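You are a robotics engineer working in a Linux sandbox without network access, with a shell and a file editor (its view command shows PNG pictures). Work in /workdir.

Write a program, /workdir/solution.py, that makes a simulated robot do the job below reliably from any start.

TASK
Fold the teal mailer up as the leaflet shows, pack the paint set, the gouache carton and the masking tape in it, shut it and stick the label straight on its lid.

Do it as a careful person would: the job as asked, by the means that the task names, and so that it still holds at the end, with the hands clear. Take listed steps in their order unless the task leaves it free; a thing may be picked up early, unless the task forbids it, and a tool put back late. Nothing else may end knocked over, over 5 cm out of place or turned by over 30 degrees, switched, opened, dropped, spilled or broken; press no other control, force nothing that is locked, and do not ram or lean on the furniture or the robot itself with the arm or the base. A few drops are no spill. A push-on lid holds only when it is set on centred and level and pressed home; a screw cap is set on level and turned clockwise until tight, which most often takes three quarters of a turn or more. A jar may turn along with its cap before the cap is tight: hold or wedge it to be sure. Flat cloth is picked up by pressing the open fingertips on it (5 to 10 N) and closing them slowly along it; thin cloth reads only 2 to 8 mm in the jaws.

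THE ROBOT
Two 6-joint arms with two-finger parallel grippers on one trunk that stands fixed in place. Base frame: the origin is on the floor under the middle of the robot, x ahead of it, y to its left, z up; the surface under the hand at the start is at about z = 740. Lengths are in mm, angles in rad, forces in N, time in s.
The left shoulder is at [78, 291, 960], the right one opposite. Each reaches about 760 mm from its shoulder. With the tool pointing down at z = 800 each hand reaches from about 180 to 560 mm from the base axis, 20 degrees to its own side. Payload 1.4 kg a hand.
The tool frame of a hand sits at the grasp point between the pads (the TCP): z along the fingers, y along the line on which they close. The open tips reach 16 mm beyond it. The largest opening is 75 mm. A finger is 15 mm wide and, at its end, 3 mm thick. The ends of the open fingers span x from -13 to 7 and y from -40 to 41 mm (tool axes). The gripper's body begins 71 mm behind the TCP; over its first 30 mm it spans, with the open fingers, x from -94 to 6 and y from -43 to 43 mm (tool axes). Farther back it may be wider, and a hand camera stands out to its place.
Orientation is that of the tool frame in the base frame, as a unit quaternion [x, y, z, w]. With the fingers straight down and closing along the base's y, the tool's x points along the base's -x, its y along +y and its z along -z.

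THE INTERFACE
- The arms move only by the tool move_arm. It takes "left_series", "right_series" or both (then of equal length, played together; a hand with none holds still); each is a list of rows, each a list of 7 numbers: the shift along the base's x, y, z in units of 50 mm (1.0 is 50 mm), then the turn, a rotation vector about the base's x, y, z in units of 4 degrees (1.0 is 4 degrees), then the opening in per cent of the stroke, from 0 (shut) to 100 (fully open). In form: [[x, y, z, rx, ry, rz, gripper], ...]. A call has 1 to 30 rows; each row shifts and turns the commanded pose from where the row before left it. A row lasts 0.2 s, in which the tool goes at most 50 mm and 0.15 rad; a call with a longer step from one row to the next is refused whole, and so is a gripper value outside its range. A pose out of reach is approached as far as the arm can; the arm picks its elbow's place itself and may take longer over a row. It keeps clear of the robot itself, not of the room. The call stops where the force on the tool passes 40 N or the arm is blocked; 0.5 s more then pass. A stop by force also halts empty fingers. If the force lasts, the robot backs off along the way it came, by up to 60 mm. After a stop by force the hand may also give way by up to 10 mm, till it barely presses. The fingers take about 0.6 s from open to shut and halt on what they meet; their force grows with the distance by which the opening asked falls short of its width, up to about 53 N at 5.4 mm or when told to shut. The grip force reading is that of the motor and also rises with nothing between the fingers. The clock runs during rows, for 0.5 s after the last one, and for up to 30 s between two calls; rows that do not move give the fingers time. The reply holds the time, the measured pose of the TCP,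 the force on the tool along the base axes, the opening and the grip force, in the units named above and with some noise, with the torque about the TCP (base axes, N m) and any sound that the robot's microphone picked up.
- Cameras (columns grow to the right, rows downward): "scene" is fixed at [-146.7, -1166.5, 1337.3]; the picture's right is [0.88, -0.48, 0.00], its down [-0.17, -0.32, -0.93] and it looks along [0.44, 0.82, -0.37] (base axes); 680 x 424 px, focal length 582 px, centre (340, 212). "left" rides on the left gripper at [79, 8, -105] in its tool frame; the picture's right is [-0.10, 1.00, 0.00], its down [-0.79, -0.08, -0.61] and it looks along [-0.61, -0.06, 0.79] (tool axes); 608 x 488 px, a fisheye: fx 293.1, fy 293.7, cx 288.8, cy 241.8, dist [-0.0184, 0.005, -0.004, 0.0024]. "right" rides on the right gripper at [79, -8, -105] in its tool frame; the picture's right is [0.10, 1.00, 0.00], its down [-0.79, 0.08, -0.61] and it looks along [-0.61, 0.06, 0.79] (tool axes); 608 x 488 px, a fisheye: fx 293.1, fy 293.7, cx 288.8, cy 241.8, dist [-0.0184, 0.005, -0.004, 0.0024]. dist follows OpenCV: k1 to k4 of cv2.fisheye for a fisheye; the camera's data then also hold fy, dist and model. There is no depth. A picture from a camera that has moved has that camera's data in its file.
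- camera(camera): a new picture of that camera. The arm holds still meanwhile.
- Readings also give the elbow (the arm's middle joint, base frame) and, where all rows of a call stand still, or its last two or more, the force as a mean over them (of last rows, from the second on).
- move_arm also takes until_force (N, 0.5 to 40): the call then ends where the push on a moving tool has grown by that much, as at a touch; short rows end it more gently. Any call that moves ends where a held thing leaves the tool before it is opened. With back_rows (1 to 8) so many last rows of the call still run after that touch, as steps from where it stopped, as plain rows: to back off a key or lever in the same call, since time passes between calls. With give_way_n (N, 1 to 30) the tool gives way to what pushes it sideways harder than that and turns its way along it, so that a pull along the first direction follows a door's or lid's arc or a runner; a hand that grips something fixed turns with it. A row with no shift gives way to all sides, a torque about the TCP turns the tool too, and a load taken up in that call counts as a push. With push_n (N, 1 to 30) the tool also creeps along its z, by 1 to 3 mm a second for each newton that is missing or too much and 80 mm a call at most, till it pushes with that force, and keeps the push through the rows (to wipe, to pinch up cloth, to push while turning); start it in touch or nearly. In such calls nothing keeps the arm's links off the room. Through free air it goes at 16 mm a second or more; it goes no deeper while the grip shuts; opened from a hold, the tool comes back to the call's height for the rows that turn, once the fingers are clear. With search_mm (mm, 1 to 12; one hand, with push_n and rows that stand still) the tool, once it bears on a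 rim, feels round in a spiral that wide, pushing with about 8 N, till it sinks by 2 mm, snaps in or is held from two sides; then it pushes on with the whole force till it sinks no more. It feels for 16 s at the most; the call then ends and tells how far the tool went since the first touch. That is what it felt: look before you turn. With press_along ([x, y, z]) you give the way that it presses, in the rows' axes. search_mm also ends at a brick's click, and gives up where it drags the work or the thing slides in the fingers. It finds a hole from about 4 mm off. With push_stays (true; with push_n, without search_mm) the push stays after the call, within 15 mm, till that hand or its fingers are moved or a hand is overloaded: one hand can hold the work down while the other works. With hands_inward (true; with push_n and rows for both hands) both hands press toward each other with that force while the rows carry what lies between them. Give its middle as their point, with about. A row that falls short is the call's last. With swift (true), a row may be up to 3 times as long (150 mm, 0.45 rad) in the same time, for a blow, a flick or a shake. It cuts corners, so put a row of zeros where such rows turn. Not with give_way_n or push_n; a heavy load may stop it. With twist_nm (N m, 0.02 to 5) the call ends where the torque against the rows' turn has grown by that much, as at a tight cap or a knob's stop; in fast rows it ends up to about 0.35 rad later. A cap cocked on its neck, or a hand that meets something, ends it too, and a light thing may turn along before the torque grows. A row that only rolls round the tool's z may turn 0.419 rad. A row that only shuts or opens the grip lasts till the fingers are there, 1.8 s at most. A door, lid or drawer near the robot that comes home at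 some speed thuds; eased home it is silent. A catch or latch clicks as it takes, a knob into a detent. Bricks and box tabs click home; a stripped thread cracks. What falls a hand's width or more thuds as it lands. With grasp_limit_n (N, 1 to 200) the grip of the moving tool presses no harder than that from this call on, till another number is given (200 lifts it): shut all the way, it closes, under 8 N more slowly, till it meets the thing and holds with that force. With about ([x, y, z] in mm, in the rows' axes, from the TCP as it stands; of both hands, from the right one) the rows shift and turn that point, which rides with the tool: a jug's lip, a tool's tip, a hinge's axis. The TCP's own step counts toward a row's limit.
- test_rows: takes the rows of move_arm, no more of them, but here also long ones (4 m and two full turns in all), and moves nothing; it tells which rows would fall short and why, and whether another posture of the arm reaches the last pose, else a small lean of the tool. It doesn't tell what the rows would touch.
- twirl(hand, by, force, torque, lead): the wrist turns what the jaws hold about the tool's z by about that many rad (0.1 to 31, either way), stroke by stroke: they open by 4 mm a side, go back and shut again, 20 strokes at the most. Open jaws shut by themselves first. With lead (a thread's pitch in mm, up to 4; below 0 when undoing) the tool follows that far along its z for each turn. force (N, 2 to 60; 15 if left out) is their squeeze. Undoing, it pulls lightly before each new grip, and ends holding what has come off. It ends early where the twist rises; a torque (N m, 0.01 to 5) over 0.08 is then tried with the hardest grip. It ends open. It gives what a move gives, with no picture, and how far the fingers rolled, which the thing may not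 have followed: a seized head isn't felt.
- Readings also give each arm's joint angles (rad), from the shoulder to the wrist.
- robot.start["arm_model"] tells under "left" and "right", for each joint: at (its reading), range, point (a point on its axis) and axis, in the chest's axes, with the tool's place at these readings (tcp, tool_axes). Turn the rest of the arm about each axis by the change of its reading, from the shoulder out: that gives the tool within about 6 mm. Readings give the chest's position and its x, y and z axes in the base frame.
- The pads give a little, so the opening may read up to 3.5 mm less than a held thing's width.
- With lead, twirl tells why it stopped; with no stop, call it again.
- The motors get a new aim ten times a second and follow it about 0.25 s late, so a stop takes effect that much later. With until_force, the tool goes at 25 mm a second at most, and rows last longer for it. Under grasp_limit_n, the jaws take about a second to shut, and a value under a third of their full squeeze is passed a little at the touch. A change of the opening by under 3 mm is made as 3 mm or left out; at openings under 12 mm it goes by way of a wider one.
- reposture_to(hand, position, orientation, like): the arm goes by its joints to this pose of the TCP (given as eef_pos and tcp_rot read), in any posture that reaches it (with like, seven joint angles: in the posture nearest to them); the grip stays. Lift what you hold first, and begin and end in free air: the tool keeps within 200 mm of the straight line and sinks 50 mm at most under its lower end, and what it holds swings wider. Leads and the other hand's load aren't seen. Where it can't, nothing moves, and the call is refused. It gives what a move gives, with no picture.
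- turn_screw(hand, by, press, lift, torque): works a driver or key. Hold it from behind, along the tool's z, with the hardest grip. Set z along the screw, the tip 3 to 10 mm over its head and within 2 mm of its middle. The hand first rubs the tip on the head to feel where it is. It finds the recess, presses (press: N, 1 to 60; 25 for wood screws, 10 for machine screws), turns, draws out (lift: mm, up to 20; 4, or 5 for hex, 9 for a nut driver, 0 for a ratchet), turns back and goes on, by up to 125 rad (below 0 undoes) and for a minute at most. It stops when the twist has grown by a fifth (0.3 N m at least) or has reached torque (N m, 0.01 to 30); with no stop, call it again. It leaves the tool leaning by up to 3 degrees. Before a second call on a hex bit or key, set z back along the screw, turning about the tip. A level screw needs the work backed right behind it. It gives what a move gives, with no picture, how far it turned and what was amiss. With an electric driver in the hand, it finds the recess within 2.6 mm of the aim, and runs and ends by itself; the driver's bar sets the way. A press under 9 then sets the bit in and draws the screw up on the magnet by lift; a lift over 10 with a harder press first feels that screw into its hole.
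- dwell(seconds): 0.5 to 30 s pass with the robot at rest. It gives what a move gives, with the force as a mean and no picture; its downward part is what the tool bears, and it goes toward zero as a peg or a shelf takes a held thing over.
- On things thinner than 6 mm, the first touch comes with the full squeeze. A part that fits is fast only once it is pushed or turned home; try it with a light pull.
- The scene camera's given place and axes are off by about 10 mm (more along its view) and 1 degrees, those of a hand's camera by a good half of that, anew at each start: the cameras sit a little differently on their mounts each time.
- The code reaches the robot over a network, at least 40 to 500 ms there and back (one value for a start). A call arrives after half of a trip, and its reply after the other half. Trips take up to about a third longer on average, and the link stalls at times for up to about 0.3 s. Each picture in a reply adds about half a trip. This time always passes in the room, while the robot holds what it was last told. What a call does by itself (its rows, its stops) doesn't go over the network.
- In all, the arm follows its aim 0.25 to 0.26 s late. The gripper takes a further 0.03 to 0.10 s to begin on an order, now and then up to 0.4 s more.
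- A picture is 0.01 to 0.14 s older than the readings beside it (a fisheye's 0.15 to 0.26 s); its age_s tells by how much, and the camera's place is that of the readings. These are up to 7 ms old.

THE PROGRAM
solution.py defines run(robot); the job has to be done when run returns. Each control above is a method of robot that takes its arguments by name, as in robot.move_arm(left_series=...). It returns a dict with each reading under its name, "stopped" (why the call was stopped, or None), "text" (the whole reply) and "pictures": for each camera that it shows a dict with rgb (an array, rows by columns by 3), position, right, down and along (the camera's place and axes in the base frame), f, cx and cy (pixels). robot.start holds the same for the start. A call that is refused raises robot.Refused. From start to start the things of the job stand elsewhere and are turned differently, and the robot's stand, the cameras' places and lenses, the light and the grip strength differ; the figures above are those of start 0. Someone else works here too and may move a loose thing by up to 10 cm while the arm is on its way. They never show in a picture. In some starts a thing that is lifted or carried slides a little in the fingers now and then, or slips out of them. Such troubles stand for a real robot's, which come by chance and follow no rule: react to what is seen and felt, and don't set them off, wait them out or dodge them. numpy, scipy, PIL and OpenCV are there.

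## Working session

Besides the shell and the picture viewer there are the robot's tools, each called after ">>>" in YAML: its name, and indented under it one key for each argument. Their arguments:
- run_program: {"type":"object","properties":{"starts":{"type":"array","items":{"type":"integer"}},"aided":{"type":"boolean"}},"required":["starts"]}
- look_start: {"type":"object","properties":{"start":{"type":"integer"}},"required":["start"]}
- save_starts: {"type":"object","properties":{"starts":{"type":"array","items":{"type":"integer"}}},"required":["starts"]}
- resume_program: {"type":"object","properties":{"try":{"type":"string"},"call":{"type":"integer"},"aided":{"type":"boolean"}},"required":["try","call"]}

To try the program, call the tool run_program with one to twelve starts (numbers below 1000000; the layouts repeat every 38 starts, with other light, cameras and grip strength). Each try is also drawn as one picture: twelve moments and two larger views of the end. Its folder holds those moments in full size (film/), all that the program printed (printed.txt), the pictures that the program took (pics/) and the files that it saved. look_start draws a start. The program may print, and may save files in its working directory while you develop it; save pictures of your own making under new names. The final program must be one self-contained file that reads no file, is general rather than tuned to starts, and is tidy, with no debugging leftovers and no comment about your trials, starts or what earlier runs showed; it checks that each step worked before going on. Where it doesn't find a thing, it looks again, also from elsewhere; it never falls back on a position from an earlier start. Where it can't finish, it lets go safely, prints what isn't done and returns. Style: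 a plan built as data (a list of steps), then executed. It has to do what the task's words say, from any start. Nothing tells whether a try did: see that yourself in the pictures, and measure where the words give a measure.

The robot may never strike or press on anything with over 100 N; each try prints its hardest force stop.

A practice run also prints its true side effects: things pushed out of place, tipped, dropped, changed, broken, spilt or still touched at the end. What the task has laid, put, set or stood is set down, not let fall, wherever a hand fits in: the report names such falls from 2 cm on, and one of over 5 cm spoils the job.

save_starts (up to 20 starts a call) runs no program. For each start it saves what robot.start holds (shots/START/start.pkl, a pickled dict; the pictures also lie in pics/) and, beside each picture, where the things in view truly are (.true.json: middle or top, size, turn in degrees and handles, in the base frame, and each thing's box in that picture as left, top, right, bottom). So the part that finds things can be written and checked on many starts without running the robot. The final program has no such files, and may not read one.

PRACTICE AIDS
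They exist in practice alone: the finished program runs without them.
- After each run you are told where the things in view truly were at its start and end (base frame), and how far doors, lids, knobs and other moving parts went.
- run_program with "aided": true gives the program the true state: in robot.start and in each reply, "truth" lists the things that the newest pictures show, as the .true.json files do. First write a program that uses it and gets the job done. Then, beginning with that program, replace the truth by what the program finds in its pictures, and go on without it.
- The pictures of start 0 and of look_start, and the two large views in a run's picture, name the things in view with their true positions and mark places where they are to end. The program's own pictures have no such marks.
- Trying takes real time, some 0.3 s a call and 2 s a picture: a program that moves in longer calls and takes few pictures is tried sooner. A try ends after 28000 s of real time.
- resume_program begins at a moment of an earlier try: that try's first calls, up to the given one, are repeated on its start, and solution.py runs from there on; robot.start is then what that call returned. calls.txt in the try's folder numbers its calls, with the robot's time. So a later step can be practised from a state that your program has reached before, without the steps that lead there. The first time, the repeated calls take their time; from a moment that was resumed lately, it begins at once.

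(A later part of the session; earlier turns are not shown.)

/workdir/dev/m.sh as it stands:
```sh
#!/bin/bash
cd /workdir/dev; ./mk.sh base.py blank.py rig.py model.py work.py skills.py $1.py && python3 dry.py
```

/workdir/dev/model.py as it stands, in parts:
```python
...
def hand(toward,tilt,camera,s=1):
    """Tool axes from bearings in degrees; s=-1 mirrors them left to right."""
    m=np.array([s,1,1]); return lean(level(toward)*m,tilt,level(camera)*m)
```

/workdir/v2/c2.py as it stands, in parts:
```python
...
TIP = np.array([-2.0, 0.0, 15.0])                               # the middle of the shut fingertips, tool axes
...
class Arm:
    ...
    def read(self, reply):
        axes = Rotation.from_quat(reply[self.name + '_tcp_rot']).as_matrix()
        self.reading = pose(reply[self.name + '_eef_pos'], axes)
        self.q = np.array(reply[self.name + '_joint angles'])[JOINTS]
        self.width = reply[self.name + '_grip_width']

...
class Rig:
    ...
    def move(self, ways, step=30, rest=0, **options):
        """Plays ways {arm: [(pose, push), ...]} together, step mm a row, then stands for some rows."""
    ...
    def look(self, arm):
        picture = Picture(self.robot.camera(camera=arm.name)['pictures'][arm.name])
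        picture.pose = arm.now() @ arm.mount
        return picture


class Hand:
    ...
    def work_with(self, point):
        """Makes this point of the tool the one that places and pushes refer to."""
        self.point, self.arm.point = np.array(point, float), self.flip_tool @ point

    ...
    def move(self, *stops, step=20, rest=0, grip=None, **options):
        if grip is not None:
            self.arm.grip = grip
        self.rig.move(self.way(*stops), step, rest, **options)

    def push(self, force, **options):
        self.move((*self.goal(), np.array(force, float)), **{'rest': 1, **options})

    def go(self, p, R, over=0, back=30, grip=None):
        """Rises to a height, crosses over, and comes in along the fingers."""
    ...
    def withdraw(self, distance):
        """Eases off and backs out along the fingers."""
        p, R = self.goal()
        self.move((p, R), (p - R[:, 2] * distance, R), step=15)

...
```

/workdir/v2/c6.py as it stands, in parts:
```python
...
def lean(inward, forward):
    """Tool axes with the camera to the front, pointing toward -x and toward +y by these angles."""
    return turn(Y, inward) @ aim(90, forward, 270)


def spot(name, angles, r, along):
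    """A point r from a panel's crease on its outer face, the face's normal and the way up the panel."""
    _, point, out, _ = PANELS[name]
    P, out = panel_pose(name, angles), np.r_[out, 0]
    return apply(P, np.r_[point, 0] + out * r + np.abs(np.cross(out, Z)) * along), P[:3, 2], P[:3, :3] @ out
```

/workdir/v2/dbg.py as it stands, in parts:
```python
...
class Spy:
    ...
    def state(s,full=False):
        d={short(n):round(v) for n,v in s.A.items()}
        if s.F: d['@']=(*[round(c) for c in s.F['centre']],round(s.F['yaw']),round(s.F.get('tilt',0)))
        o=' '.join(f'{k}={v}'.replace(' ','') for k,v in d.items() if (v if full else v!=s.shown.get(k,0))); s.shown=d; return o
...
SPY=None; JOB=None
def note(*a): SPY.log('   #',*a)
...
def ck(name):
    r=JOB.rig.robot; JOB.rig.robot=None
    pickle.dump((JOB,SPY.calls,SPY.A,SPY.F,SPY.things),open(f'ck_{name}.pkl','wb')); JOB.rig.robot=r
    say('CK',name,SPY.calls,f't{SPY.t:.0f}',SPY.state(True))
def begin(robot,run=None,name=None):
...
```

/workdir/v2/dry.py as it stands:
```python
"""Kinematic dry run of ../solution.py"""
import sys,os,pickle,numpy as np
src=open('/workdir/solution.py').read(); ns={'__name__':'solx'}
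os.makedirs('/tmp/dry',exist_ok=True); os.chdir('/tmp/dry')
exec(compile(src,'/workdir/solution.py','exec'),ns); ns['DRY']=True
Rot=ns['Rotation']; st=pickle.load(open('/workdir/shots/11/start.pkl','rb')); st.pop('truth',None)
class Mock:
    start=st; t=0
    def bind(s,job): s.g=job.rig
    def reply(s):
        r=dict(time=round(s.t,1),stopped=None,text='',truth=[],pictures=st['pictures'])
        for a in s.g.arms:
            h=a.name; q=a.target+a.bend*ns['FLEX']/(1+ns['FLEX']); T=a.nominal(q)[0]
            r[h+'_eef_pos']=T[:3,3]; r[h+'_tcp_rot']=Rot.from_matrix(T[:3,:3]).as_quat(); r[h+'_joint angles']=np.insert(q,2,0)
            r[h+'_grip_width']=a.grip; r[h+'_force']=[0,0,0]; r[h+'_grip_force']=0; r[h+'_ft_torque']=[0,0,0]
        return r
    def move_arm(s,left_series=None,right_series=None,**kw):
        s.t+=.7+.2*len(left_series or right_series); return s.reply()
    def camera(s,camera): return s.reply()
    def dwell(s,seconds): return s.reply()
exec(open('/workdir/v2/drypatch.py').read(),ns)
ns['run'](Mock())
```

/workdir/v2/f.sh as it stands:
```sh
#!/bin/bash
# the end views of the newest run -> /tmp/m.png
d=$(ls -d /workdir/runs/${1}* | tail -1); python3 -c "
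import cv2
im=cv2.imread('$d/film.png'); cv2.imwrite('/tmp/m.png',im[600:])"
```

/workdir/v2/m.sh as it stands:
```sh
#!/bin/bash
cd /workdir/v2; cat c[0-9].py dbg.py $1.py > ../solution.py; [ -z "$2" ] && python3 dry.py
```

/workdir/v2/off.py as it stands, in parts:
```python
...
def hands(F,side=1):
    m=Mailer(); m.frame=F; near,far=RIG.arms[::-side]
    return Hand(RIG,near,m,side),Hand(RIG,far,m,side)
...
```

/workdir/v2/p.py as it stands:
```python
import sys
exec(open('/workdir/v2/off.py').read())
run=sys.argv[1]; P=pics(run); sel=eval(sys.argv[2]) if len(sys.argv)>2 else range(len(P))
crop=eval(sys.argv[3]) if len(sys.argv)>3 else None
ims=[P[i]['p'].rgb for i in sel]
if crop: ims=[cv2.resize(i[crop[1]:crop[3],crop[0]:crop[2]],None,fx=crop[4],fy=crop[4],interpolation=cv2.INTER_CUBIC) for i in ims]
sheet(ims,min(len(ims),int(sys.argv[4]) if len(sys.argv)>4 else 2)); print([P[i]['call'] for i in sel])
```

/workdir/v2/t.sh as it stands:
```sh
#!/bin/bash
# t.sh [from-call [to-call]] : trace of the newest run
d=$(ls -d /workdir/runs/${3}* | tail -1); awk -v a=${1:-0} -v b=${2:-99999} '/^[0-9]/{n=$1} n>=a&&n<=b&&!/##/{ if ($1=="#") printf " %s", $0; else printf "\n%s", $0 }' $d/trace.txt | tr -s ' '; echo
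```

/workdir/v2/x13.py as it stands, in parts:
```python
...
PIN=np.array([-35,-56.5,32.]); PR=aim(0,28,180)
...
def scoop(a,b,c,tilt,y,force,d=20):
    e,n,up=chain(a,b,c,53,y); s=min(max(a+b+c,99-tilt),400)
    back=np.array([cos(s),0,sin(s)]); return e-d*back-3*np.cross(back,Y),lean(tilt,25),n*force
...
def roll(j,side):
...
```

```bash
cd /workdir/v2; ./t.sh; ./f.sh
```

```text
195 R 202,-19,82 e2,1,2 w30 | ba=76
196 L -34,-54,32 e1,2,-0 w2 !fr | @=(393,28,742,-89,0)
197 L -34,-54,63 e1,2,-1 w2 | fr=74 ba=74 @=(390,27,758,-89,16)
198 R 236,-36,30 e2,3,2 w0 | 
199 R 225,-28,16 e3,2,2 w0 | 
200 R 200,-31,5 e4,-1,-2 f-1,-0,0 w0 | fr=75 ba=73 Or=1 Tr=-1 @=(389,30,758,-89,15)
201 L -34,-53,34 e1,4,2 f0,0,-18 w2 !fr R 199,-24,7 e2,1,0 f-0,-0,1 w0 | fr=90 ba=72 Or=8 Tr=4 Ir=4 @=(393,31,742,-88,0)
202 R 186,-24,38 e3,-4,-2 f-1,-0,1 w0 | Or=15 Tr=12 Ir=11
203 R 164,-19,65 e5,-4,-4 f-1,-0,1 w0 | FEr=80 fr=89 Or=26 Tr=26 Ir=14 @=(393,31,741,-88,0)
204 R 133,-11,87 e-0,-1,1 f-1,-0,0 w0 | FEr=87 fr=90 Or=56 BEr=74 Tr=19 Ir=7 @=(393,31,742,-88,0)
205 R 106,-10,96 e-0,0,3 f-2,-0,-0 w0 | FEr=88 Or=74 BEr=83 Tr=18 Ir=6
206 R 80,-13,92 e2,-3,-1 f-2,-0,-1 w0 | FEr=90 Or=90 BEr=92 Tr=19 @=(393,31,741,-88,0)
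207 R 79,-7,73 e-11,-2,9 f-2,-0,-1 w50 | BEr=95 Tr=40 Ir=13
208 R 73,-6,60 e-8,-1,7 f-2,-0,-2 w53 | ba=70 BEr=101 Tr=61 Ir=14
209 R 69,-6,53 e-5,-1,5 f-3,-0,-4 w48 | BEr=99 Tr=53 Ir=44
210 R 69,-5,44 e-5,0,4 f-3,-0,-7 w42 !Tr,Or | BEr=94 Tr=39 Ir=81
211 R 70,-4,42 e-6,1,9 f-3,-0,-10 w38 !Tr,Ir | BEr=93 Tr=30 Ir=100
212 R 73,-4,41 e-7,1,13 f-3,-0,-10 w33 !Tr,Ir | ba=71 Or=89 BEr=89 Tr=28 Ir=109
213 R 74,-5,40 e-11,0,14 f-2,-0,-6 w31 !Tr,Ir | Or=90 Tr=27 Ir=112
214 R 77,-4,39 e-13,1,13 f-1,-0,-2 w30 !Tr,Ir,Or | ba=72 Tr=28 @=(393,31,742,-88,0)
215 R 78,-4,38 e-12,1,12 w29 !Tr,Ir,Or | Tr=29 @=(393,31,741,-88,0)
216 R 76,-2,39 e-14,3,13 w32 !Tr,Ir,Or | ba=73 Or=89 Tr=30 Ir=108
217 R 90,-20,69 e0,0,0 w30 | FEr=88 Or=70 BEr=82 Tr=34 Ir=75 @=(394,29,742,-88,0) STOP a move was cut short: stopped in row 5 (right hand): the held thing left the tool; the commanded pose is now the measured one
```

```bash
cd /workdir/v2; ./t.sh 88 149 066 | cut -c1-170; grep CK /workdir/runs/066*/printed.txt; grep -l "fr=15[0-9]\|fr=16" /workdir/runs/*/trace.txt
```

```text
88 L -29,39,34 e-3,0,0 w0 | 
89 L -25,14,16 e1,-2,2 w0 | 
90 L -25,12,8 e1,-4,5 f-0,-5,-25 w0 | @=(381,-31,741,3,0)
91 R -27,-127,40 e-1,-1,0 w45 | 
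92 R -26,-123,9 e0,-2,-1 w45 | 
93 R -26,-109,3 e0,2,3 f0,14,-3 w47 | 
94 R -27,-111,5 e-1,-1,-1 f0,14,1 w47 | fr=6 # 6.6 [2.3 0. ] [ 1.5 -0.3]
95 R -27,-111,9 e-1,-1,-3 f0,14,-0 w47 | fr=11 # 13.2 [2.9 0. ] [ 3.2 -0.8]
96 R -27,-110,16 e-1,-1,-3 f0,15,-1 w47 | fr=17 # 19.799999999999997 [4.1 0. ] [ 3.2 -0.2]
97 R -27,-108,22 e-1,-2,-2 f0,15,-2 w47 | fr=24 # 26.4 [5.2 0. ] [ 2.8 -0.4]
98 R -27,-104,28 e-1,-1,-2 f0,15,-3 w47 | fr=31 # 33.0 [6. 0.] [2.3 0. ]
99 R -18,-23,44 e8,80,14 f0,15,-2 w45 | fr=11 # 33.0 [6.7 0. ] [-55.5 59.1]
100 R -26,-133,44 e-0,-2,0 w45 | 
101 R -27,-122,11 e-1,-1,-1 w20 | 
102 R -24,-104,6 e2,3,4 f0,4,-1 w21 | fr=13
103 R -24,-106,16 e2,-2,3 f0,1,3 w21 | fr=18 # 15 [3. 0.] [-2.4 -2.7]
104 R -24,-104,21 e2,-6,-3 f0,1,1 w21 | fr=24 # 30 [ 1.7 -0.7] [ 5.6 -3.6]
105 R -24,-100,27 e2,-12,-4 f0,2,1 w21 | fr=32 # 45 [ 2.4 -1. ] [11.4 -5.3]
106 R -24,-86,36 e2,-11,-3 f0,4,0 w21 | fr=51 # 65 [ 3.8 -1.5] [10.9 -1.7]
107 R -25,-67,40 e1,-5,-3 f0,6,-2 w21 | fr=74 # 85 [ 5.5 -2.2] [5.3 2.9]
108 R -25,-47,41 e1,-0,-1 f0,6,-3 w21 | fr=103 # 105 [ 6.2 -1.8] [0.1 1.2]
109 R -26,-40,34 e0,-5,-4 f0,4,-4 w21 | fr=118 # 122 [ 6. -1.5] [1.9 5.6]
110 R -25,-33,30 e1,-5,-2 f0,4,-5 w21 | fr=133 # 136 [ 6.3 -0.7] [2.2 5.1]
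111 R -25,-31,28 e1,-9,2 f0,4,-6 w20 | FEl=-6 FEr=-6 fr=138 # 147 [ 7.5 -0. ] [6.6 6.1]
112 R -25,-29,27 e1,-7,1 f0,7,-8 w20 | FEl=-13 FEr=-13 fr=141 # 147 [10.5 1.6] [4.7 5.5]
113 R -24,-29,27 e2,-6,1 f0,9,-8 w21 | FEl=-16 FEr=-16 fr=142 # 147 [11. 3.] [4.5 4.8]
114 R -26,-99,82 e0,1,2 w20 | FEl=-3 fr=79
115 L -26,62,42 e-0,0,0 w0 | FEr=-3
116 L -87,368,209 e-0,-0,4 w0 | 
117 R -0,-33,44 e-0,-1,0 w0 | 
118 R -2,-24,15 e-2,1,1 w0 | 
119 R -0,-24,9 e-0,1,6 f0,2,-20 w0 | 
120 L 2,281,41 e2,-2,1 w45 | 
121 L 0,276,10 e0,-2,0 w45 | 
122 L 2,269,3 e2,1,3 f-0,-5,-3 w46 | 
123 L -0,267,14 e-0,-0,1 f-0,-5,0 w46 | ba=2 li=2 # 5.0 [0.8 0. ] [-0.7 0. ]
124 L -1,266,27 e-1,0,-0 f-0,-5,-0 w46 | ba=4 li=4 # 10.0 [ 0.5 -0. ] [ 0.1 -0.2]
125 L -1,264,40 e-1,1,-0 f-0,-5,-1 w46 | ba=6 li=6 fl=1 # 15.0 [ 0.5 -0. ] [ 0.4 -1.1]
126 L -1,261,53 e-1,2,-1 f-0,-5,-1 w46 | ba=8 li=8 fl=2 # 20.0 [ 0.6 -0. ] [ 1.4 -1.7]
127 L -1,257,65 e-1,3,-1 f-0,-5,-1 w46 | ba=9 li=11 fl=3 # 25.0 [ 0.9 -0. ] [ 2.4 -2.5]
128 L -1,256,67 e-1,2,1 f-0,-5,-1 w46 | fl=4 # 25.0 [ 1.4 -0. ] [-0.3 -2.5]
129 L 0,288,67 e0,0,-0 w45 | ba=0 li=1 fl=1
130 L 1,297,36 e1,0,1 w40 | 
131 L 2,280,11 e2,-0,1 w40 | 
132 L 2,269,4 e2,14,1 w41 | 
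133 L 1,65,189 e1,0,2 f-0,-1,0 w40 | ba=73 li=20 fl=3
134 L 1,241,169 e1,-2,2 w40 | ba=30 li=8 fl=1
135 L 1,289,72 e1,-1,2 w0 | 
136 L 3,93,31 e3,3,-2 w0 !li,Wr | ba=42 li=7
137 L 1,80,40 e1,-1,-1 f-0,-3,2 w0 | ba=60 # 60 [3. 0.] [-0.5 1.6]
138 L 1,72,44 e1,2,-2 f-0,-2,1 w0 | ba=72 # 75 [2.4 0.8] [2.8 1.4]
139 L 1,60,46 e1,2,-2 f-0,-3,1 w0 | ba=89 # 90 [3.3 0.6] [2.4 2.1]
140 L 3,42,53 e3,-4,6 f-0,-4,-0 w0 | ba=108 li=6 # 105 [4. 0.6] [-2.3 -6.4]
141 L 3,43,43 e3,5,-1 f-0,-3,-2 w0 | ba=111 li=2 # 115 [ 3.9 -0.2] [3.6 3.2]
142 L 3,41,37 e3,10,-3 f-0,-4,-3 w0 | ba=118 li=-7 # 125 [ 5.4 -0.1] [6.6 8.8]
143 L 2,35,34 e2,10,-3 f-0,-7,-5 w0 | ba=127 li=-18 # 133 [8.4 0.5] [5.3 8.4]
144 L 3,30,31 e3,9,-1 f-0,-8,-8 w0 | BEl=-2 ba=136 li=-29 BEr=-2 # 140 [11.4 1.4] [4.7 7.9]
145 L 3,27,30 e3,10,1 f-0,-10,-11 w0 | BEl=-11 ba=140 li=-34 BEr=-11 # 147 [14.4 2.6] [6.2 7.4]
146 L 3,27,29 e3,9,1 f-0,-13,-12 w0 | BEl=-17 ba=143 li=-37 BEr=-17 # 147 [17.4 4.2] [5.2 7.1]
147 L 3,27,27 e3,9,-1 f-0,-16,-14 w0 | BEl=-21 ba=144 li=-40 BEr=-21 GAP37/3 # 147 [20. 5.8] [3.8 8.4]
148 L 1,238,67 e1,0,1 w0 | BEl=-7 ba=77 li=-17 fl=-1 @=(381,-32,741,3,0) GAP37/7
149 L 2,259,70 e2,-1,-0 w0 | BEr=-7
CK pried 100 t222 fr=11 @=(381,-31,741,3,0)
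CK f147 113 t240 FEl=-16 FEr=-16 fr=142 @=(381,-31,741,3,0)
CK front 116 t250 FEl=-3 FEr=-3 fr=79 @=(381,-31,741,3,0)
CK held 119 t256 FEl=-3 FEr=-3 fr=79 @=(381,-31,741,3,0)
CK pried2 129 t270 FEl=-3 FEr=-3 fr=79 li=1 fl=1 @=(381,-31,741,3,0)
CK let 134 t282 FEl=-3 FEr=-3 fr=79 ba=30 li=8 fl=1 @=(381,-31,741,3,0)
CK 147 147 t300 FEl=-3 BEl=-21 FEr=-3 fr=79 ba=144 li=-40 BEr=-21 fl=1 @=(381,-31,741,3,0)
CK back 149 t308 FEl=-3 BEl=-7 FEr=-3 fr=79 ba=77 li=-17 BEr=-7 fl=-1 @=(381,-32,741,3,0)
/workdir/runs/060_start11/trace.txt
```

```bash
cd /workdir/v2; grep -B7 -A3 "fr=15[0-9]\|fr=16" /workdir/runs/060_start11/trace.txt | cut -c1-170
```

```text
   # 130 4.6 1.3
114 R -25,-28,31 e1,-6,4 f0,3,-4 w20 | FEl=-4 FEr=-4 fr=137
   # 145 5.2 6.3
115 R -24,-26,29 e2,-8,12 f-0,3,-8 w20 | FEl=-18 FEr=-18 fr=143
   # 160 8.2 13.8
116 R -23,-25,27 e3,-9,17 f0,2,-11 w19 | FEl=-31 FEr=-31 fr=148
   # 170 11.2 18.0
117 R -23,-21,22 e3,-6,15 f0,1,-14 w19 | FEl=-65 FEr=-65 fr=158
   # 175 14.2 15.8
   ## CK flat 117 t252 FEl=-65 FEr=-65 fr=158 @=(381,-32,741,3,0)
118 R -25,-111,60 e1,-1,-0 w20 | FEl=-36 FEr=-36 fr=87
   ## CK up 118 t257 FEl=-36 FEr=-36 fr=87 @=(381,-32,741,3,0)
   ## END 118 t257 FEl=-36 FEr=-36 fr=87 @=(381,-32,741,3,0) []
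```

```bash
cd /workdir/v2; cat > x15.py <<'E'
exec(open('/workdir/v2/x13.py').read().split('def experiment')[0])
def experiment(robot):
    j=begin(robot,'072','pulled'); near,far=j.hands(1); near.work_with(TIP); R=lean(0,24)
    near.move(([92,4,60],R),([92,4,22],R),step=10,rest=1,grip=30)
    near.move(([90,4,22],R),grip=0,rest=6,grasp_limit_n=8)
    near.move(([90,2,8],R,-6*Z),step=4,rest=2); near.push(-12*Z); j.rig.look(near.arm)
    near.push(-12*Z,grasp_limit_n=200,rest=4); ck('both')
    far.move((PIN,PR),step=8); far.move((PIN,PR),grip=40,rest=3); far.withdraw(70); ck('free')
E
./m.sh x15; grep 'GAP\|JOI\|BODY\|HIT' /tmp/dry/trace.txt
```

```text
CK both 200 t10 @=(392,28,742,-89,0)
CK free 203 t15 @=(392,28,742,-89,0)
END 203 t15 @=(392,28,742,-89,0) [197, 198, 200]
197 R 90,2,8 e0,0,0 f0,0,-6 w0 !FEr |  rHIT FEr:0@2
198 R 90,2,8 e0,0,0 f0,0,-12 w0 !FEr |  rHIT FEr:0@0
200 R 90,2,8 e0,0,0 f0,0,-12 w0 !FEr |  rHIT FEr:0@0
```

>>> resume_program:
  try: "074_start11"
  call: 194
  aided: true

```text
start 11: the program ran to its end; ended at 447 s after 9 calls; force stops 0; side effects: pc mailer right front ear is still touched; picture: runs/075_start11/film.png
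truly, at the start (base frame, mm): teal mailer middle [424.0, 25.0, 741.0], turned -67.0 degrees; paint set middle [518.0, 330.0, 750.0], turned 20.0 degrees; teal mailer inside top [428.0, 27.0, 743.0], turned -67.0 degrees; gouache carton middle [405.0, 340.0, 751.0], turned 161.0 degrees; masking tape middle [441.0, 507.0, 749.0], turned 161.0 degrees; label middle [473.0, -305.0, 815.0], turned -85.0 degrees; teal mailer left inner wall middle [353.0, 193.0, 741.0], turned to 0.0 degrees (shut 90.0, open 0.0); sienna watercolour pan middle [393.0, -558.0, 752.0], turned -91.0 degrees; teal mailer left wall top middle [365.0, 165.0, 741.0], turned to 0.0 degrees (shut 90.0, open 0.0); teal mailer left outer wall middle [377.0, 136.0, 741.0], turned to -0.0 degrees (shut 90.0, open 0.0); lime watercolour pan middle [457.0, -557.0, 752.0], turned -84.0 degrees; rose watercolour pan middle [393.0, -603.0, 752.0], turned -90.0 degrees; teal mailer left front ear middle [303.0, 98.0, 741.0], turned to -0.0 degrees (shut 90.0, open 0.0); label feeder middle [523.0, -301.0, 777.0], turned -85.0 degrees; teal mailer left back ear middle [455.0, 163.0, 741.0], turned to 0.0 degrees (shut 90.0, open 0.0); grey watercolour pan middle [457.0, -605.0, 752.0], turned -93.0 degrees
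truly, at the end (base frame, mm): teal mailer middle [391.0, 28.0, 742.0], turned -89.0 degrees; paint set middle [518.0, 330.0, 750.0], turned 20.0 degrees; teal mailer inside top [395.0, 28.0, 744.0], turned -89.0 degrees; gouache carton middle [405.0, 340.0, 751.0], turned 161.0 degrees; masking tape middle [441.0, 507.0, 749.0], turned 161.0 degrees; label middle [473.0, -305.0, 815.0], turned -85.0 degrees; teal mailer right front ear middle [362.0, -63.0, 767.0], turned to 89.5 degrees (shut 90.0, open 0.0); teal mailer right outer wall middle [394.0, -93.0, 741.0], turned to 0.4 degrees (shut 90.0, open 0.0); teal mailer right back ear middle [434.0, -69.0, 772.0], turned to 71.4 degrees (shut 90.0, open 0.0); teal mailer right wall top middle [395.0, -124.0, 742.0], turned to 0.1 degrees (shut 90.0, open 0.0); teal mailer left front ear middle [357.0, 122.0, 768.0], turned to 79.7 degrees (shut 90.0, open 0.0); teal mailer right inner wall middle [396.0, -154.0, 742.0], turned to 0.0 degrees (shut 90.0, open 0.0); teal mailer front wall middle [335.0, 27.0, 769.0], turned to 91.1 degrees (shut 90.0, open 0.0); teal mailer back wall middle [454.0, 30.0, 769.0], turned to 76.3 degrees (shut 90.0, open 0.0); teal mailer left back ear middle [428.0, 126.0, 774.0], turned to 73.5 degrees (shut 90.0, open 0.0); teal mailer left outer wall middle [388.0, 149.0, 743.0], turned to 0.3 degrees (shut 90.0, open 0.0)
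truly, parts that move: teal mailer left inner wall turns from 90 (shut) to 0 (open) degrees: 0 at the start, 0 to 0 on the way, 0 at the end; teal mailer left wall top turns from 90 (shut) to 0 (open) degrees: 0 at the start, 0 to 0 on the way, 0 at the end; teal mailer left outer wall turns from 90 (shut) to 0 (open) degrees: -0 at the start, -0 to 0.3 on the way, 0.3 at the end; teal mailer left front ear turns from 90 (shut) to 0 (open) degrees: -0 at the start, -0 to 79.7 on the way, 79.7 at the end; teal mailer left back ear turns from 90 (shut) to 0 (open) degrees: 0 at the start, 0 to 73.5 on the way, 73.5 at the end; teal mailer front wall turns from 90 (shut) to 0 (open) degrees: 90 at the start, 90 to 91.1 on the way, 91.1 at the end; teal mailer right front ear turns from 90 (shut) to 0 (open) degrees: 78.8 at the start, 78.8 to 91.6 on the way, 89.5 at the end; teal mailer right back ear turns from 90 (shut) to 0 (open) degrees: 71.4 at the start, 71.4 to 71.4 on the way, 71.4 at the end
CK both 200 t442 FEl=80 BEl=74 FEr=90 fr=91 ba=76 li=-18 BEr=71 fl=-1 @=(392,28,742,-89,0)
CK free 203 t447 FEl=80 BEl=74 FEr=90 fr=91 ba=76 li=-18 BEr=71 fl=-1 @=(391,28,742,-89,0)
END 203 t447 FEl=80 BEl=74 FEr=90 fr=91 ba=76 li=-18 BEr=71 fl=-1 @=(391,28,742,-89,0) []
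```

```bash
cd /workdir/v2; ./t.sh; python3 p.py 075
```

```text
195 R 93,4,24 e1,-0,2 w30 | ba=76
196 R 90,4,23 e0,0,1 w2 !FEr | FEr=88
197 R 85,6,24 e-5,4,16 f0,0,-6 w3 !FEr | FEr=92 fr=91
198 R 86,7,15 e-4,5,7 f0,0,-12 w3 !FEr | FEr=90
200 R 87,5,14 e-3,3,6 f0,0,-12 w2 !FEr | 
201 L -34,-55,31 e1,1,-1 w2 !fr | FEr=89
202 L -31,-52,33 e4,4,1 w40 | FEr=90 @=(391,28,742,-89,0)
203 L -66,-54,95 e2,2,1 w40 | 
[199]
```

View /tmp/m.png

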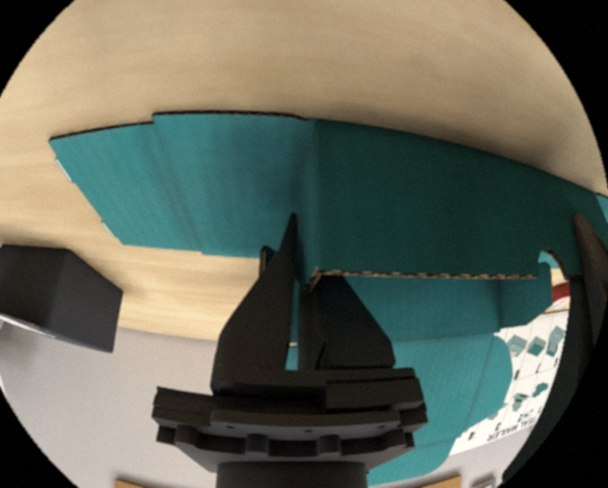

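```bash
cd /workdir/v2; cat > x16.py <<'E'
exec(open('/workdir/v2/x13.py').read().split('def experiment')[0])
def drag(j,hand,wall,press=14):
    hand.work_with(TIP); R=lean(0,22)
    at=lambda a:spot(('back ear',1),{'back':a,('back ear',1):90},33,56.5+9)[0]*[0,1,1]+[90,0,0]
    hand.go(at(wall)+[5,0,0],R,110,back=55,grip=40)
    hand.move((at(wall),R),grip=0,rest=6,grasp_limit_n=8)
    hand.move((at(wall),R,-Z),(at((wall+90)/2),R,-5*Z),(at(90),R,-8*Z),step=4,rest=1); hand.push(-press*Z); hand.push(-press*Z,grasp_limit_n=200,rest=3)
def experiment(robot):
    j=begin(robot,'074','up'); near,far=j.hands(1); near.work_with(TIP)
    near.move(*[scoop(*s,0)[:2] for s in ((72,23,9,44,-10),(55,15,5,46,-10),(35,10,0,46,-10))],step=12,rest=1)
    far.move((PIN,PR),step=8); far.move((PIN,PR),grip=40,rest=3); far.withdraw(70); ck('free')
    L,_=j.hands(-1); drag(j,L,72); ck('held')
    for s in ((55,15,6,46,-10,1),(72,20,8,44,-10,2),(88,25,10,42,-10,2)): near.move(scoop(*s),step=8)
    roll(j,1)
E
./m.sh x16; grep 'GAP\|JOI\|BODY\|HIT' /tmp/dry/trace.txt
```

```text
CK free 210 t8 @=(393,31,741,-88,0)
CK held 216 t21 @=(393,31,741,-88,0)
CK over 221 t31 @=(393,31,741,-88,0)
CK shut 228 t41 @=(393,31,741,-88,0)
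CK open 230 t44 @=(393,31,741,-88,0)
END 230 t44 @=(393,31,741,-88,0) [214, 215, 216]
214 L -90,24,11 e0,0,0 f0,0,-8 w0 !BEl |  lHIT BEl:0@4
215 L -90,24,11 e0,0,0 f0,0,-14 w0 !BEl |  lHIT BEl:0@0
216 L -90,24,11 e0,0,0 f0,0,-14 w0 !BEl |  lHIT BEl:0@0
```

>>> resume_program:
  try: "074_start11"
  call: 206
  aided: true

```text
start 11: the program ran to its end; ended at 499 s after 24 calls; force stops 0; side effects: pc mailer is still touched; pc mailer left back ear is still touched; pc mailer left side is still touched; pc mailer lid is still touched; picture: runs/076_start11/film.png
truly, at the start (base frame, mm): teal mailer middle [424.0, 25.0, 741.0], turned -67.0 degrees; paint set middle [518.0, 330.0, 750.0], turned 20.0 degrees; teal mailer inside top [428.0, 27.0, 743.0], turned -67.0 degrees; gouache carton middle [405.0, 340.0, 751.0], turned 161.0 degrees; masking tape middle [441.0, 507.0, 749.0], turned 161.0 degrees; label middle [473.0, -305.0, 815.0], turned -85.0 degrees; teal mailer left inner wall middle [353.0, 193.0, 741.0], turned to 0.0 degrees (shut 90.0, open 0.0); sienna watercolour pan middle [393.0, -558.0, 752.0], turned -91.0 degrees; teal mailer left wall top middle [365.0, 165.0, 741.0], turned to 0.0 degrees (shut 90.0, open 0.0); teal mailer left outer wall middle [377.0, 136.0, 741.0], turned to -0.0 degrees (shut 90.0, open 0.0); lime watercolour pan middle [457.0, -557.0, 752.0], turned -84.0 degrees; rose watercolour pan middle [393.0, -603.0, 752.0], turned -90.0 degrees; teal mailer left front ear middle [303.0, 98.0, 741.0], turned to -0.0 degrees (shut 90.0, open 0.0); label feeder middle [523.0, -301.0, 777.0], turned -85.0 degrees; teal mailer left back ear middle [455.0, 163.0, 741.0], turned to 0.0 degrees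 (shut 90.0, open 0.0); grey watercolour pan middle [457.0, -605.0, 752.0], turned -93.0 degrees
truly, at the end (base frame, mm): teal mailer middle [394.0, 29.0, 741.0], turned -88.0 degrees; paint set middle [518.0, 330.0, 750.0], turned 20.0 degrees; teal mailer inside top [398.0, 29.0, 743.0], turned -88.0 degrees; gouache carton middle [405.0, 340.0, 751.0], turned 161.0 degrees; masking tape middle [441.0, 507.0, 749.0], turned 161.0 degrees; label middle [473.0, -305.0, 815.0], turned -85.0 degrees; teal mailer left back ear middle [424.0, 121.0, 769.0], turned to 89.4 degrees (shut 90.0, open 0.0); teal mailer left outer wall middle [389.0, 150.0, 742.0], turned to 0.5 degrees (shut 90.0, open 0.0); teal mailer left front ear middle [352.0, 122.0, 772.0], turned to 79.6 degrees (shut 90.0, open 0.0); teal mailer right front ear middle [360.0, -66.0, 772.0], turned to 82.0 degrees (shut 90.0, open 0.0); teal mailer left wall top middle [388.0, 181.0, 742.0], turned to 0.1 degrees (shut 90.0, open 0.0); teal mailer left inner wall middle [386.0, 211.0, 742.0], turned to 0.0 degrees (shut 90.0, open 0.0); teal mailer right outer wall middle [399.0, -91.0, 745.0], turned to 6.4 degrees (shut 90.0, open 0.0); teal mailer back wall middle [452.0, 32.0, 769.0], turned to 85.9 degrees (shut 90.0, open 0.0); teal mailer right back ear middle [433.0, -67.0, 769.0], turned to 71.2 degrees (shut 90.0, open 0.0); teal mailer right wall top middle [400.0, -121.0, 750.0], turned to 31.0 degrees (shut 90.0, open 0.0)
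truly, parts that move: teal mailer left inner wall turns from 90 (shut) to 0 (open) degrees: 0 at the start, 0 to 0 on the way, 0 at the end; teal mailer left wall top turns from 90 (shut) to 0 (open) degrees: 0 at the start, 0 to 0.1 on the way, 0.1 at the end; teal mailer left outer wall turns from 90 (shut) to 0 (open) degrees: -0 at the start, -0 to 0.9 on the way, 0.5 at the end; teal mailer left front ear turns from 90 (shut) to 0 (open) degrees: -0 at the start, -0 to 79.7 on the way, 79.6 at the end; teal mailer left back ear turns from 90 (shut) to 0 (open) degrees: 0 at the start, 0 to 89.4 on the way, 89.4 at the end; teal mailer front wall turns from 90 (shut) to 0 (open) degrees: 90 at the start, 73.8 to 90 on the way, 77.8 at the end; teal mailer right front ear turns from 90 (shut) to 0 (open) degrees: 78.8 at the start, 78.8 to 88.7 on the way, 82 at the end; teal mailer right back ear turns from 90 (shut) to 0 (open) degrees: 71.4 at the start, 71.2 to 71.4 on the way, 71.2 at the end
CK free 210 t464 Ol=1 FEl=80 BEl=74 FEr=82 fr=79 ba=72 Or=7 li=-18 BEr=71 Tr=31 Ir=-1 fl=-1 @=(393,31,741,-88,0)
CK held 216 t477 FEl=80 BEl=89 FEr=82 fr=79 ba=86 Or=7 li=-18 BEr=71 Tr=31 Ir=-1 fl=-1 @=(394,29,741,-88,0)
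CK over 221 t486 FEl=80 BEl=89 FEr=82 fr=79 ba=86 Or=7 li=-18 BEr=71 Tr=31 Ir=-1 fl=-1 @=(394,29,741,-88,0)
CK shut 228 t496 FEl=80 BEl=89 FEr=89 fr=78 ba=86 Or=6 li=-18 BEr=71 Tr=31 Ir=-1 fl=-1 @=(394,29,742,-88,0)
CK open 230 t499 FEl=80 BEl=89 FEr=82 fr=78 ba=86 Or=6 li=-18 BEr=71 Tr=31 Ir=-1 fl=-1 @=(394,29,741,-88,0)
END 230 t499 FEl=80 BEl=89 FEr=82 fr=78 ba=86 Or=6 li=-18 BEr=71 Tr=31 Ir=-1 fl=-1 @=(394,29,741,-88,0) []
```

```bash
cd /workdir/v2; ./t.sh
```

```text
207 R 173,-11,59 e1,-1,2 w0 | Ol=1 FEr=82 Or=7 BEr=71 Tr=31 Ir=-1 @=(392,35,742,-88,0)
208 L -36,-53,32 e-1,3,0 w2 !fr | fr=89 @=(393,33,743,-88,1)
209 L -33,-54,34 e2,3,2 w40 | fr=79 @=(393,31,741,-88,0)
210 L -66,-55,95 e2,2,1 w40 | 
211 L -95,9,73 e0,2,1 w40 | 
212 L -94,32,21 e1,4,1 w40 | 
213 L -90,31,22 e0,3,2 w16 !BEl | BEl=83 @=(394,29,741,-88,0)
214 L -91,22,10 e-1,-1,-1 f0,0,-8 w3 !li,BEl,Wl | BEl=89 ba=86
215 L -89,22,10 e1,-1,-1 f0,0,-14 w3 !li,BEl,Wl | Ol=0
216 L -89,22,10 e1,-1,-1 f0,0,-14 w2 !li,BEl,Wl | 
217 R 137,-9,90 e-3,1,6 f-1,-0,0 w0 | 
218 R 103,-11,99 e-6,-1,5 f-2,-0,-0 w0 | 
219 R 74,-13,94 e-4,-3,1 f-2,-0,-1 w0 | 
220 R 85,-9,66 e-5,-4,3 f-2,-0,-1 w50 | 
221 R 78,-11,52 e-3,-6,-2 f-2,-0,-2 w53 | 
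222 R 71,-17,41 e-3,-12,-7 f-3,-0,-4 w48 | FEr=85
223 R 75,-26,23 e1,-21,-17 f-3,-0,-7 w43 | FEr=82 fr=78
224 R 79,-32,11 e3,-27,-22 f-3,-0,-10 w38 !FEr | Or=6
225 R 80,-33,9 e-0,-28,-18 f-3,-0,-10 w30 !FEr | Or=5
226 R 84,-22,12 e-1,-17,-14 f-2,-0,-6 w20 !FEr | FEr=84 Or=6
227 R 90,-9,22 e-0,-4,-4 f-1,-0,-2 w10 !FEr | FEr=85
228 R 91,-9,21 e1,-4,-5 w2 !FEr | FEr=89 @=(394,29,742,-88,0)
229 R 94,-7,21 e4,-2,-5 w30 | FEr=82 @=(394,29,741,-88,0)
230 R 94,-31,81 e4,-1,0 w30 | 
```

```bash
cd /workdir/v2; cat > x17.py <<'E'
exec(open('/workdir/v2/x16.py').read().split('def experiment(robot):\n    j=begin(robot,\'074\'')[0])
def experiment(robot):
    j=begin(robot,'076','held'); near,far=j.hands(1); near.work_with(TIP); R=lean(46,25)
    near.move(([225,-10,62],R),([215,-10,20],R),([190,-10,18],R),step=12)
    for s in ((9,33,2,46,-10,.7),(22,36,6,46,-10,1.2),(38,38,8,46,-10,1.5),(55,38,8,46,-10,1.5),(72,38,8,44,-10,2),(88,40,10,42,-10,2)): near.move(scoop(*s),step=8)
    ck('up'); roll(j,1)
E
./m.sh x17; grep 'GAP\|JOI\|BODY\|HIT' /tmp/dry/trace.txt
```

```text
CK up 223 t12 @=(394,29,741,-88,0)
CK over 225 t15 @=(394,29,741,-88,0)
CK shut 232 t25 @=(394,29,741,-88,0)
CK open 234 t29 @=(394,29,741,-88,0)
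END 234 t29 @=(394,29,741,-88,0) []
```

>>> resume_program:
  try: "076_start11"
  call: 216
  aided: true

```text
start 11: the program ran to its end; ended at 504 s after 18 calls; force stops 0; side effects: pc mailer is still touched; pc mailer left back ear is still touched; pc mailer left side is still touched; pc mailer lid is still touched; picture: runs/077_start11/film.png
truly, at the start (base frame, mm): teal mailer middle [424.0, 25.0, 741.0], turned -67.0 degrees; paint set middle [518.0, 330.0, 750.0], turned 20.0 degrees; teal mailer inside top [428.0, 27.0, 743.0], turned -67.0 degrees; gouache carton middle [405.0, 340.0, 751.0], turned 161.0 degrees; masking tape middle [441.0, 507.0, 749.0], turned 161.0 degrees; label middle [473.0, -305.0, 815.0], turned -85.0 degrees; teal mailer left inner wall middle [353.0, 193.0, 741.0], turned to 0.0 degrees (shut 90.0, open 0.0); sienna watercolour pan middle [393.0, -558.0, 752.0], turned -91.0 degrees; teal mailer left wall top middle [365.0, 165.0, 741.0], turned to 0.0 degrees (shut 90.0, open 0.0); teal mailer left outer wall middle [377.0, 136.0, 741.0], turned to -0.0 degrees (shut 90.0, open 0.0); lime watercolour pan middle [457.0, -557.0, 752.0], turned -84.0 degrees; rose watercolour pan middle [393.0, -603.0, 752.0], turned -90.0 degrees; teal mailer left front ear middle [303.0, 98.0, 741.0], turned to -0.0 degrees (shut 90.0, open 0.0); label feeder middle [523.0, -301.0, 777.0], turned -85.0 degrees; teal mailer left back ear middle [455.0, 163.0, 741.0], turned to 0.0 degrees (shut 90.0, open 0.0); grey watercolour pan middle [457.0, -605.0, 752.0], turned -93.0 degrees
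truly, at the end (base frame, mm): teal mailer middle [394.0, 29.0, 741.0], turned -88.0 degrees; paint set middle [518.0, 330.0, 750.0], turned 20.0 degrees; teal mailer inside top [398.0, 29.0, 743.0], turned -88.0 degrees; gouache carton middle [405.0, 340.0, 751.0], turned 161.0 degrees; masking tape middle [441.0, 507.0, 749.0], turned 161.0 degrees; label middle [473.0, -305.0, 815.0], turned -85.0 degrees; teal mailer left back ear middle [424.0, 121.0, 769.0], turned to 89.4 degrees (shut 90.0, open 0.0); teal mailer left outer wall middle [389.0, 150.0, 742.0], turned to 0.5 degrees (shut 90.0, open 0.0); teal mailer left front ear middle [352.0, 122.0, 772.0], turned to 79.6 degrees (shut 90.0, open 0.0); teal mailer right front ear middle [360.0, -66.0, 772.0], turned to 82.0 degrees (shut 90.0, open 0.0); teal mailer left wall top middle [388.0, 181.0, 742.0], turned to 0.1 degrees (shut 90.0, open 0.0); teal mailer left inner wall middle [386.0, 211.0, 742.0], turned to 0.0 degrees (shut 90.0, open 0.0); teal mailer back wall middle [452.0, 32.0, 769.0], turned to 85.9 degrees (shut 90.0, open 0.0); teal mailer right back ear middle [433.0, -67.0, 769.0], turned to 71.5 degrees (shut 90.0, open 0.0); teal mailer right outer wall middle [399.0, -91.0, 745.0], turned to 6.3 degrees (shut 90.0, open 0.0); teal mailer right wall top middle [400.0, -121.0, 750.0], turned to 35.4 degrees (shut 90.0, open 0.0)
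truly, parts that move: teal mailer left inner wall turns from 90 (shut) to 0 (open) degrees: 0 at the start, 0 to 0 on the way, 0 at the end; teal mailer left wall top turns from 90 (shut) to 0 (open) degrees: 0 at the start, 0 to 0.1 on the way, 0.1 at the end; teal mailer left outer wall turns from 90 (shut) to 0 (open) degrees: -0 at the start, -0 to 0.9 on the way, 0.5 at the end; teal mailer left front ear turns from 90 (shut) to 0 (open) degrees: -0 at the start, -0 to 79.7 on the way, 79.6 at the end; teal mailer left back ear turns from 90 (shut) to 0 (open) degrees: 0 at the start, 0 to 89.4 on the way, 89.4 at the end; teal mailer front wall turns from 90 (shut) to 0 (open) degrees: 89.7 at the start, 78.3 to 89.7 on the way, 78.3 at the end; teal mailer right front ear turns from 90 (shut) to 0 (open) degrees: 82 at the start, 81.9 to 88.7 on the way, 82 at the end; teal mailer right back ear turns from 90 (shut) to 0 (open) degrees: 71.3 at the start, 71.3 to 71.5 on the way, 71.5 at the end
CK up 223 t489 FEl=80 BEl=89 FEr=82 fr=79 ba=86 Or=8 li=-18 BEr=72 Tr=36 fl=-1 @=(394,29,741,-88,0)
CK over 225 t492 FEl=80 BEl=89 FEr=82 fr=79 ba=86 Or=8 li=-18 BEr=72 Tr=36 fl=-1 @=(394,29,741,-88,0)
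CK shut 232 t501 FEl=80 BEl=89 FEr=89 fr=78 ba=86 Or=6 li=-18 BEr=72 Tr=35 fl=-1 @=(394,29,742,-88,0)
CK open 234 t504 FEl=80 BEl=89 FEr=82 fr=78 ba=86 Or=6 li=-18 BEr=72 Tr=35 fl=-1 @=(394,29,741,-88,0)
END 234 t504 FEl=80 BEl=89 FEr=82 fr=78 ba=86 Or=6 li=-18 BEr=72 Tr=35 fl=-1 @=(394,29,741,-88,0) []
```

```bash
cd /workdir/v2; ./t.sh
```

```text
217 R 191,-9,21 e1,1,3 w0 | 
218 R 182,-8,37 e-1,2,4 f-0,-0,1 w0 | Or=11 Tr=33 Ir=1
219 R 165,-11,58 e-2,-1,2 f-1,-0,1 w0 | Or=21 Tr=42 Ir=3
220 R 147,-10,77 e1,-0,2 f-1,-0,0 w0 | Tr=63 Ir=8
221 R 122,-11,88 e-1,-1,2 f-1,-0,-0 w0 | Or=8 BEr=72 Tr=36 Ir=0
222 R 94,-12,94 e-3,-2,2 f-2,-0,-1 w0 | 
223 R 70,-16,84 e0,-6,-4 f-1,-0,-1 w0 | 
224 R 85,-7,67 e-5,-2,3 f-2,-0,-1 w50 | 
225 R 78,-11,52 e-2,-6,-2 f-2,-0,-2 w53 | 
226 R 70,-17,42 e-4,-12,-6 f-3,-0,-4 w48 | FEr=87
227 R 75,-26,24 e1,-21,-16 f-3,-0,-7 w43 | FEr=82 fr=78
228 R 80,-32,11 e4,-27,-22 f-3,-0,-10 w38 !FEr | Or=6
229 R 80,-31,10 e0,-26,-17 f-3,-0,-10 w30 !FEr | Or=3
230 R 84,-19,14 e-1,-14,-12 f-2,-0,-6 w20 !FEr | FEr=84 Or=6 Tr=35
231 R 89,-10,22 e-1,-5,-4 f-1,-0,-2 w10 !FEr | FEr=86
232 R 91,-9,21 e1,-4,-5 w2 !FEr | FEr=89 @=(394,29,742,-88,0)
233 R 90,-5,28 e0,0,2 w30 | FEr=82 @=(394,29,741,-88,0)
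234 R 92,-31,82 e2,-1,1 w30 | 
```

```bash
cd /workdir/runs; ls 076*/film 076*/pics; tail -32 076*/calls.txt | head -12 | cut -c1-400
```

```text
076_start11/film:
00_431s.png
01_431s.png
02_455s.png
03_455s.png
04_455s.png
05_455s.png
06_480s.png
07_480s.png
08_480s.png
09_480s.png
10_499s.png
11_499s.png
199 442.5 s move_arm
200 445.5 s move_arm
201 448.5 s move_arm
202 450.2 s move_arm
203 451.8 s move_arm
204 453.2 s move_arm
205 454.7 s move_arm
206 456.1 s move_arm
207 458.9 s move_arm
208 460.8 s move_arm
209 462.4 s move_arm
210 464.2 s move_armls: cannot access '076*/pics': No such file or directory
```

```bash
cd /workdir/v2; cat > x17.py <<'E'
exec(open('/workdir/v2/x16.py').read().split('def experiment(robot):\n    j=begin(robot,\'074\'')[0])
def experiment(robot):
    j=begin(robot,'076','held'); near,far=j.hands(1); near.work_with(TIP); A={'back':86}
    def at(b,f,r=36):
        p,n,up=spot(('back ear',1),{**A,('back ear',1):b},r,78); return p-n*5,lean(np.interp(b,[60,160],[40,25]),np.interp(b,[60,140],[30,44])),n*f
    near.move(([150,10,70],lean(40,30)),at(50,0),step=12)
    near.move(*[at(b,f) for b,f in ((70,1),(100,1.5),(125,2),(145,2.5),(160,3),(172,3))],step=8,rest=2); note(SPY.state(True))
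    near.move(*[at(b,0)[:2] for b in (165,140,115,90,70)],([140,10,70],lean(40,30)),step=12); ck('ear')
    R=lean(46,25)
    near.move(([225,-10,75],R),([215,-10,20],R),([190,-10,18],R),step=12)
    for s in ((9,33,2,46,-10,.7),(22,36,6,46,-10,1.2),(38,38,8,46,-10,1.5),(55,38,8,46,-10,1.5),(72,38,8,44,-10,2),(88,40,10,42,-10,2)): near.move(scoop(*s),step=8)
    ck('up')
    if SPY.A['outer',1]>70: roll(j,1)
E
./m.sh x17; grep 'GAP\|JOI\|BODY\|HIT' /tmp/dry/trace.txt
```

```text
CK ear 219 t10 @=(394,29,741,-88,0)
CK up 226 t23 @=(394,29,741,-88,0)
Traceback (most recent call last):
  File "/workdir/solution.py", line 957, in run
    try: experiment(robot)
         ~~~~~~~~~~^^^^^^^
  File "/workdir/solution.py", line 975, in experiment
    if SPY.A['outer',1]>70: roll(j,1)
       ~~~~~^^^^^^^^^^^
KeyError: ('outer', 1)

END 226 t23 @=(394,29,741,-88,0) [218, 219]
218 R 55,47,24 e0,0,0 f-0,3,-0 w0 |  rHIT FEr:1@8
219 R 140,10,70 e0,0,0 w0 |  rHIT FEr:1@4
```

```bash
cd /workdir/v2; sed -i 's/,r,78); return/,r,86); return/' x17.py; ./m.sh x17 >/dev/null; grep 'GAP\|JOI\|BODY\|HIT' /tmp/dry/trace.txt
```

```text
(no output)
```

>>> resume_program:
  try: "077_start11"
  call: 216
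  aided: true

```text
start 11: the program ran to its end; ended at 499 s after 10 calls; force stops 0; side effects: pc mailer is still touched; pc mailer left back ear is still touched; pc mailer right inner is still touched; pc mailer left side is still touched; pc mailer lid is still touched; picture: runs/078_start11/film.png
truly, at the start (base frame, mm): teal mailer middle [424.0, 25.0, 741.0], turned -67.0 degrees; paint set middle [518.0, 330.0, 750.0], turned 20.0 degrees; teal mailer inside top [428.0, 27.0, 743.0], turned -67.0 degrees; gouache carton middle [405.0, 340.0, 751.0], turned 161.0 degrees; masking tape middle [441.0, 507.0, 749.0], turned 161.0 degrees; label middle [473.0, -305.0, 815.0], turned -85.0 degrees; teal mailer left inner wall middle [353.0, 193.0, 741.0], turned to 0.0 degrees (shut 90.0, open 0.0); sienna watercolour pan middle [393.0, -558.0, 752.0], turned -91.0 degrees; teal mailer left wall top middle [365.0, 165.0, 741.0], turned to 0.0 degrees (shut 90.0, open 0.0); teal mailer left outer wall middle [377.0, 136.0, 741.0], turned to -0.0 degrees (shut 90.0, open 0.0); lime watercolour pan middle [457.0, -557.0, 752.0], turned -84.0 degrees; rose watercolour pan middle [393.0, -603.0, 752.0], turned -90.0 degrees; teal mailer left front ear middle [303.0, 98.0, 741.0], turned to -0.0 degrees (shut 90.0, open 0.0); label feeder middle [523.0, -301.0, 777.0], turned -85.0 degrees; teal mailer left back ear middle [455.0, 163.0, 741.0], turned to 0.0 degrees (shut 90.0, open 0.0); grey watercolour pan middle [457.0, -605.0, 752.0], turned -93.0 degrees
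truly, at the end (base frame, mm): teal mailer middle [394.0, 29.0, 741.0], turned -88.0 degrees; paint set middle [518.0, 330.0, 750.0], turned 20.0 degrees; teal mailer inside top [398.0, 30.0, 743.0], turned -88.0 degrees; gouache carton middle [405.0, 340.0, 751.0], turned 161.0 degrees; masking tape middle [441.0, 507.0, 749.0], turned 161.0 degrees; label middle [473.0, -305.0, 815.0], turned -85.0 degrees; teal mailer left back ear middle [424.0, 121.0, 769.0], turned to 89.4 degrees (shut 90.0, open 0.0); teal mailer left outer wall middle [389.0, 150.0, 742.0], turned to 0.5 degrees (shut 90.0, open 0.0); teal mailer right inner wall middle [398.0, -62.0, 807.0], turned to 10.0 degrees (shut 90.0, open 0.0); teal mailer left front ear middle [351.0, 122.0, 773.0], turned to 79.6 degrees (shut 90.0, open 0.0); teal mailer right wall top middle [399.0, -88.0, 792.0], turned to 80.4 degrees (shut 90.0, open 0.0); teal mailer right front ear middle [358.0, -67.0, 773.0], turned to 79.4 degrees (shut 90.0, open 0.0); teal mailer left wall top middle [388.0, 181.0, 742.0], turned to 0.1 degrees (shut 90.0, open 0.0); teal mailer right outer wall middle [398.0, -77.0, 766.0], turned to 60.5 degrees (shut 90.0, open 0.0); teal mailer right back ear middle [431.0, -59.0, 769.0], turned to 90.7 degrees (shut 90.0, open 0.0); teal mailer left inner wall middle [386.0, 211.0, 742.0], turned to 0.0 degrees (shut 90.0, open 0.0)
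truly, parts that move: teal mailer left inner wall turns from 90 (shut) to 0 (open) degrees: 0 at the start, 0 to 0 on the way, 0 at the end; teal mailer left wall top turns from 90 (shut) to 0 (open) degrees: 0 at the start, 0 to 0.1 on the way, 0.1 at the end; teal mailer left outer wall turns from 90 (shut) to 0 (open) degrees: -0 at the start, -0 to 0.5 on the way, 0.5 at the end; teal mailer left front ear turns from 90 (shut) to 0 (open) degrees: -0 at the start, -0 to 79.6 on the way, 79.6 at the end; teal mailer left back ear turns from 90 (shut) to 0 (open) degrees: 0 at the start, 0 to 89.4 on the way, 89.4 at the end; teal mailer right inner wall turns from 90 (shut) to 0 (open) degrees: -0.9 at the start, -0.9 to 10.1 on the way, 10 at the end; teal mailer right wall top turns from 90 (shut) to 0 (open) degrees: 31.1 at the start, 31.1 to 80.4 on the way, 80.4 at the end; teal mailer right outer wall turns from 90 (shut) to 0 (open) degrees: 6.6 at the start, 6.6 to 60.5 on the way, 60.5 at the end
CK ear 219 t487 FEl=80 BEl=89 FEr=74 fr=79 ba=86 Or=7 li=-18 BEr=91 Tr=31 Ir=-1 fl=-1 @=(394,29,741,-88,0)
CK up 226 t499 FEl=80 BEl=89 FEr=79 fr=79 ba=86 Or=60 li=-18 BEr=91 Tr=80 Ir=10 fl=-1 @=(394,29,741,-88,0)
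END 226 t499 FEl=80 BEl=89 FEr=79 fr=79 ba=86 Or=60 li=-18 BEr=91 Tr=80 Ir=10 fl=-1 @=(394,29,741,-88,0) []
```

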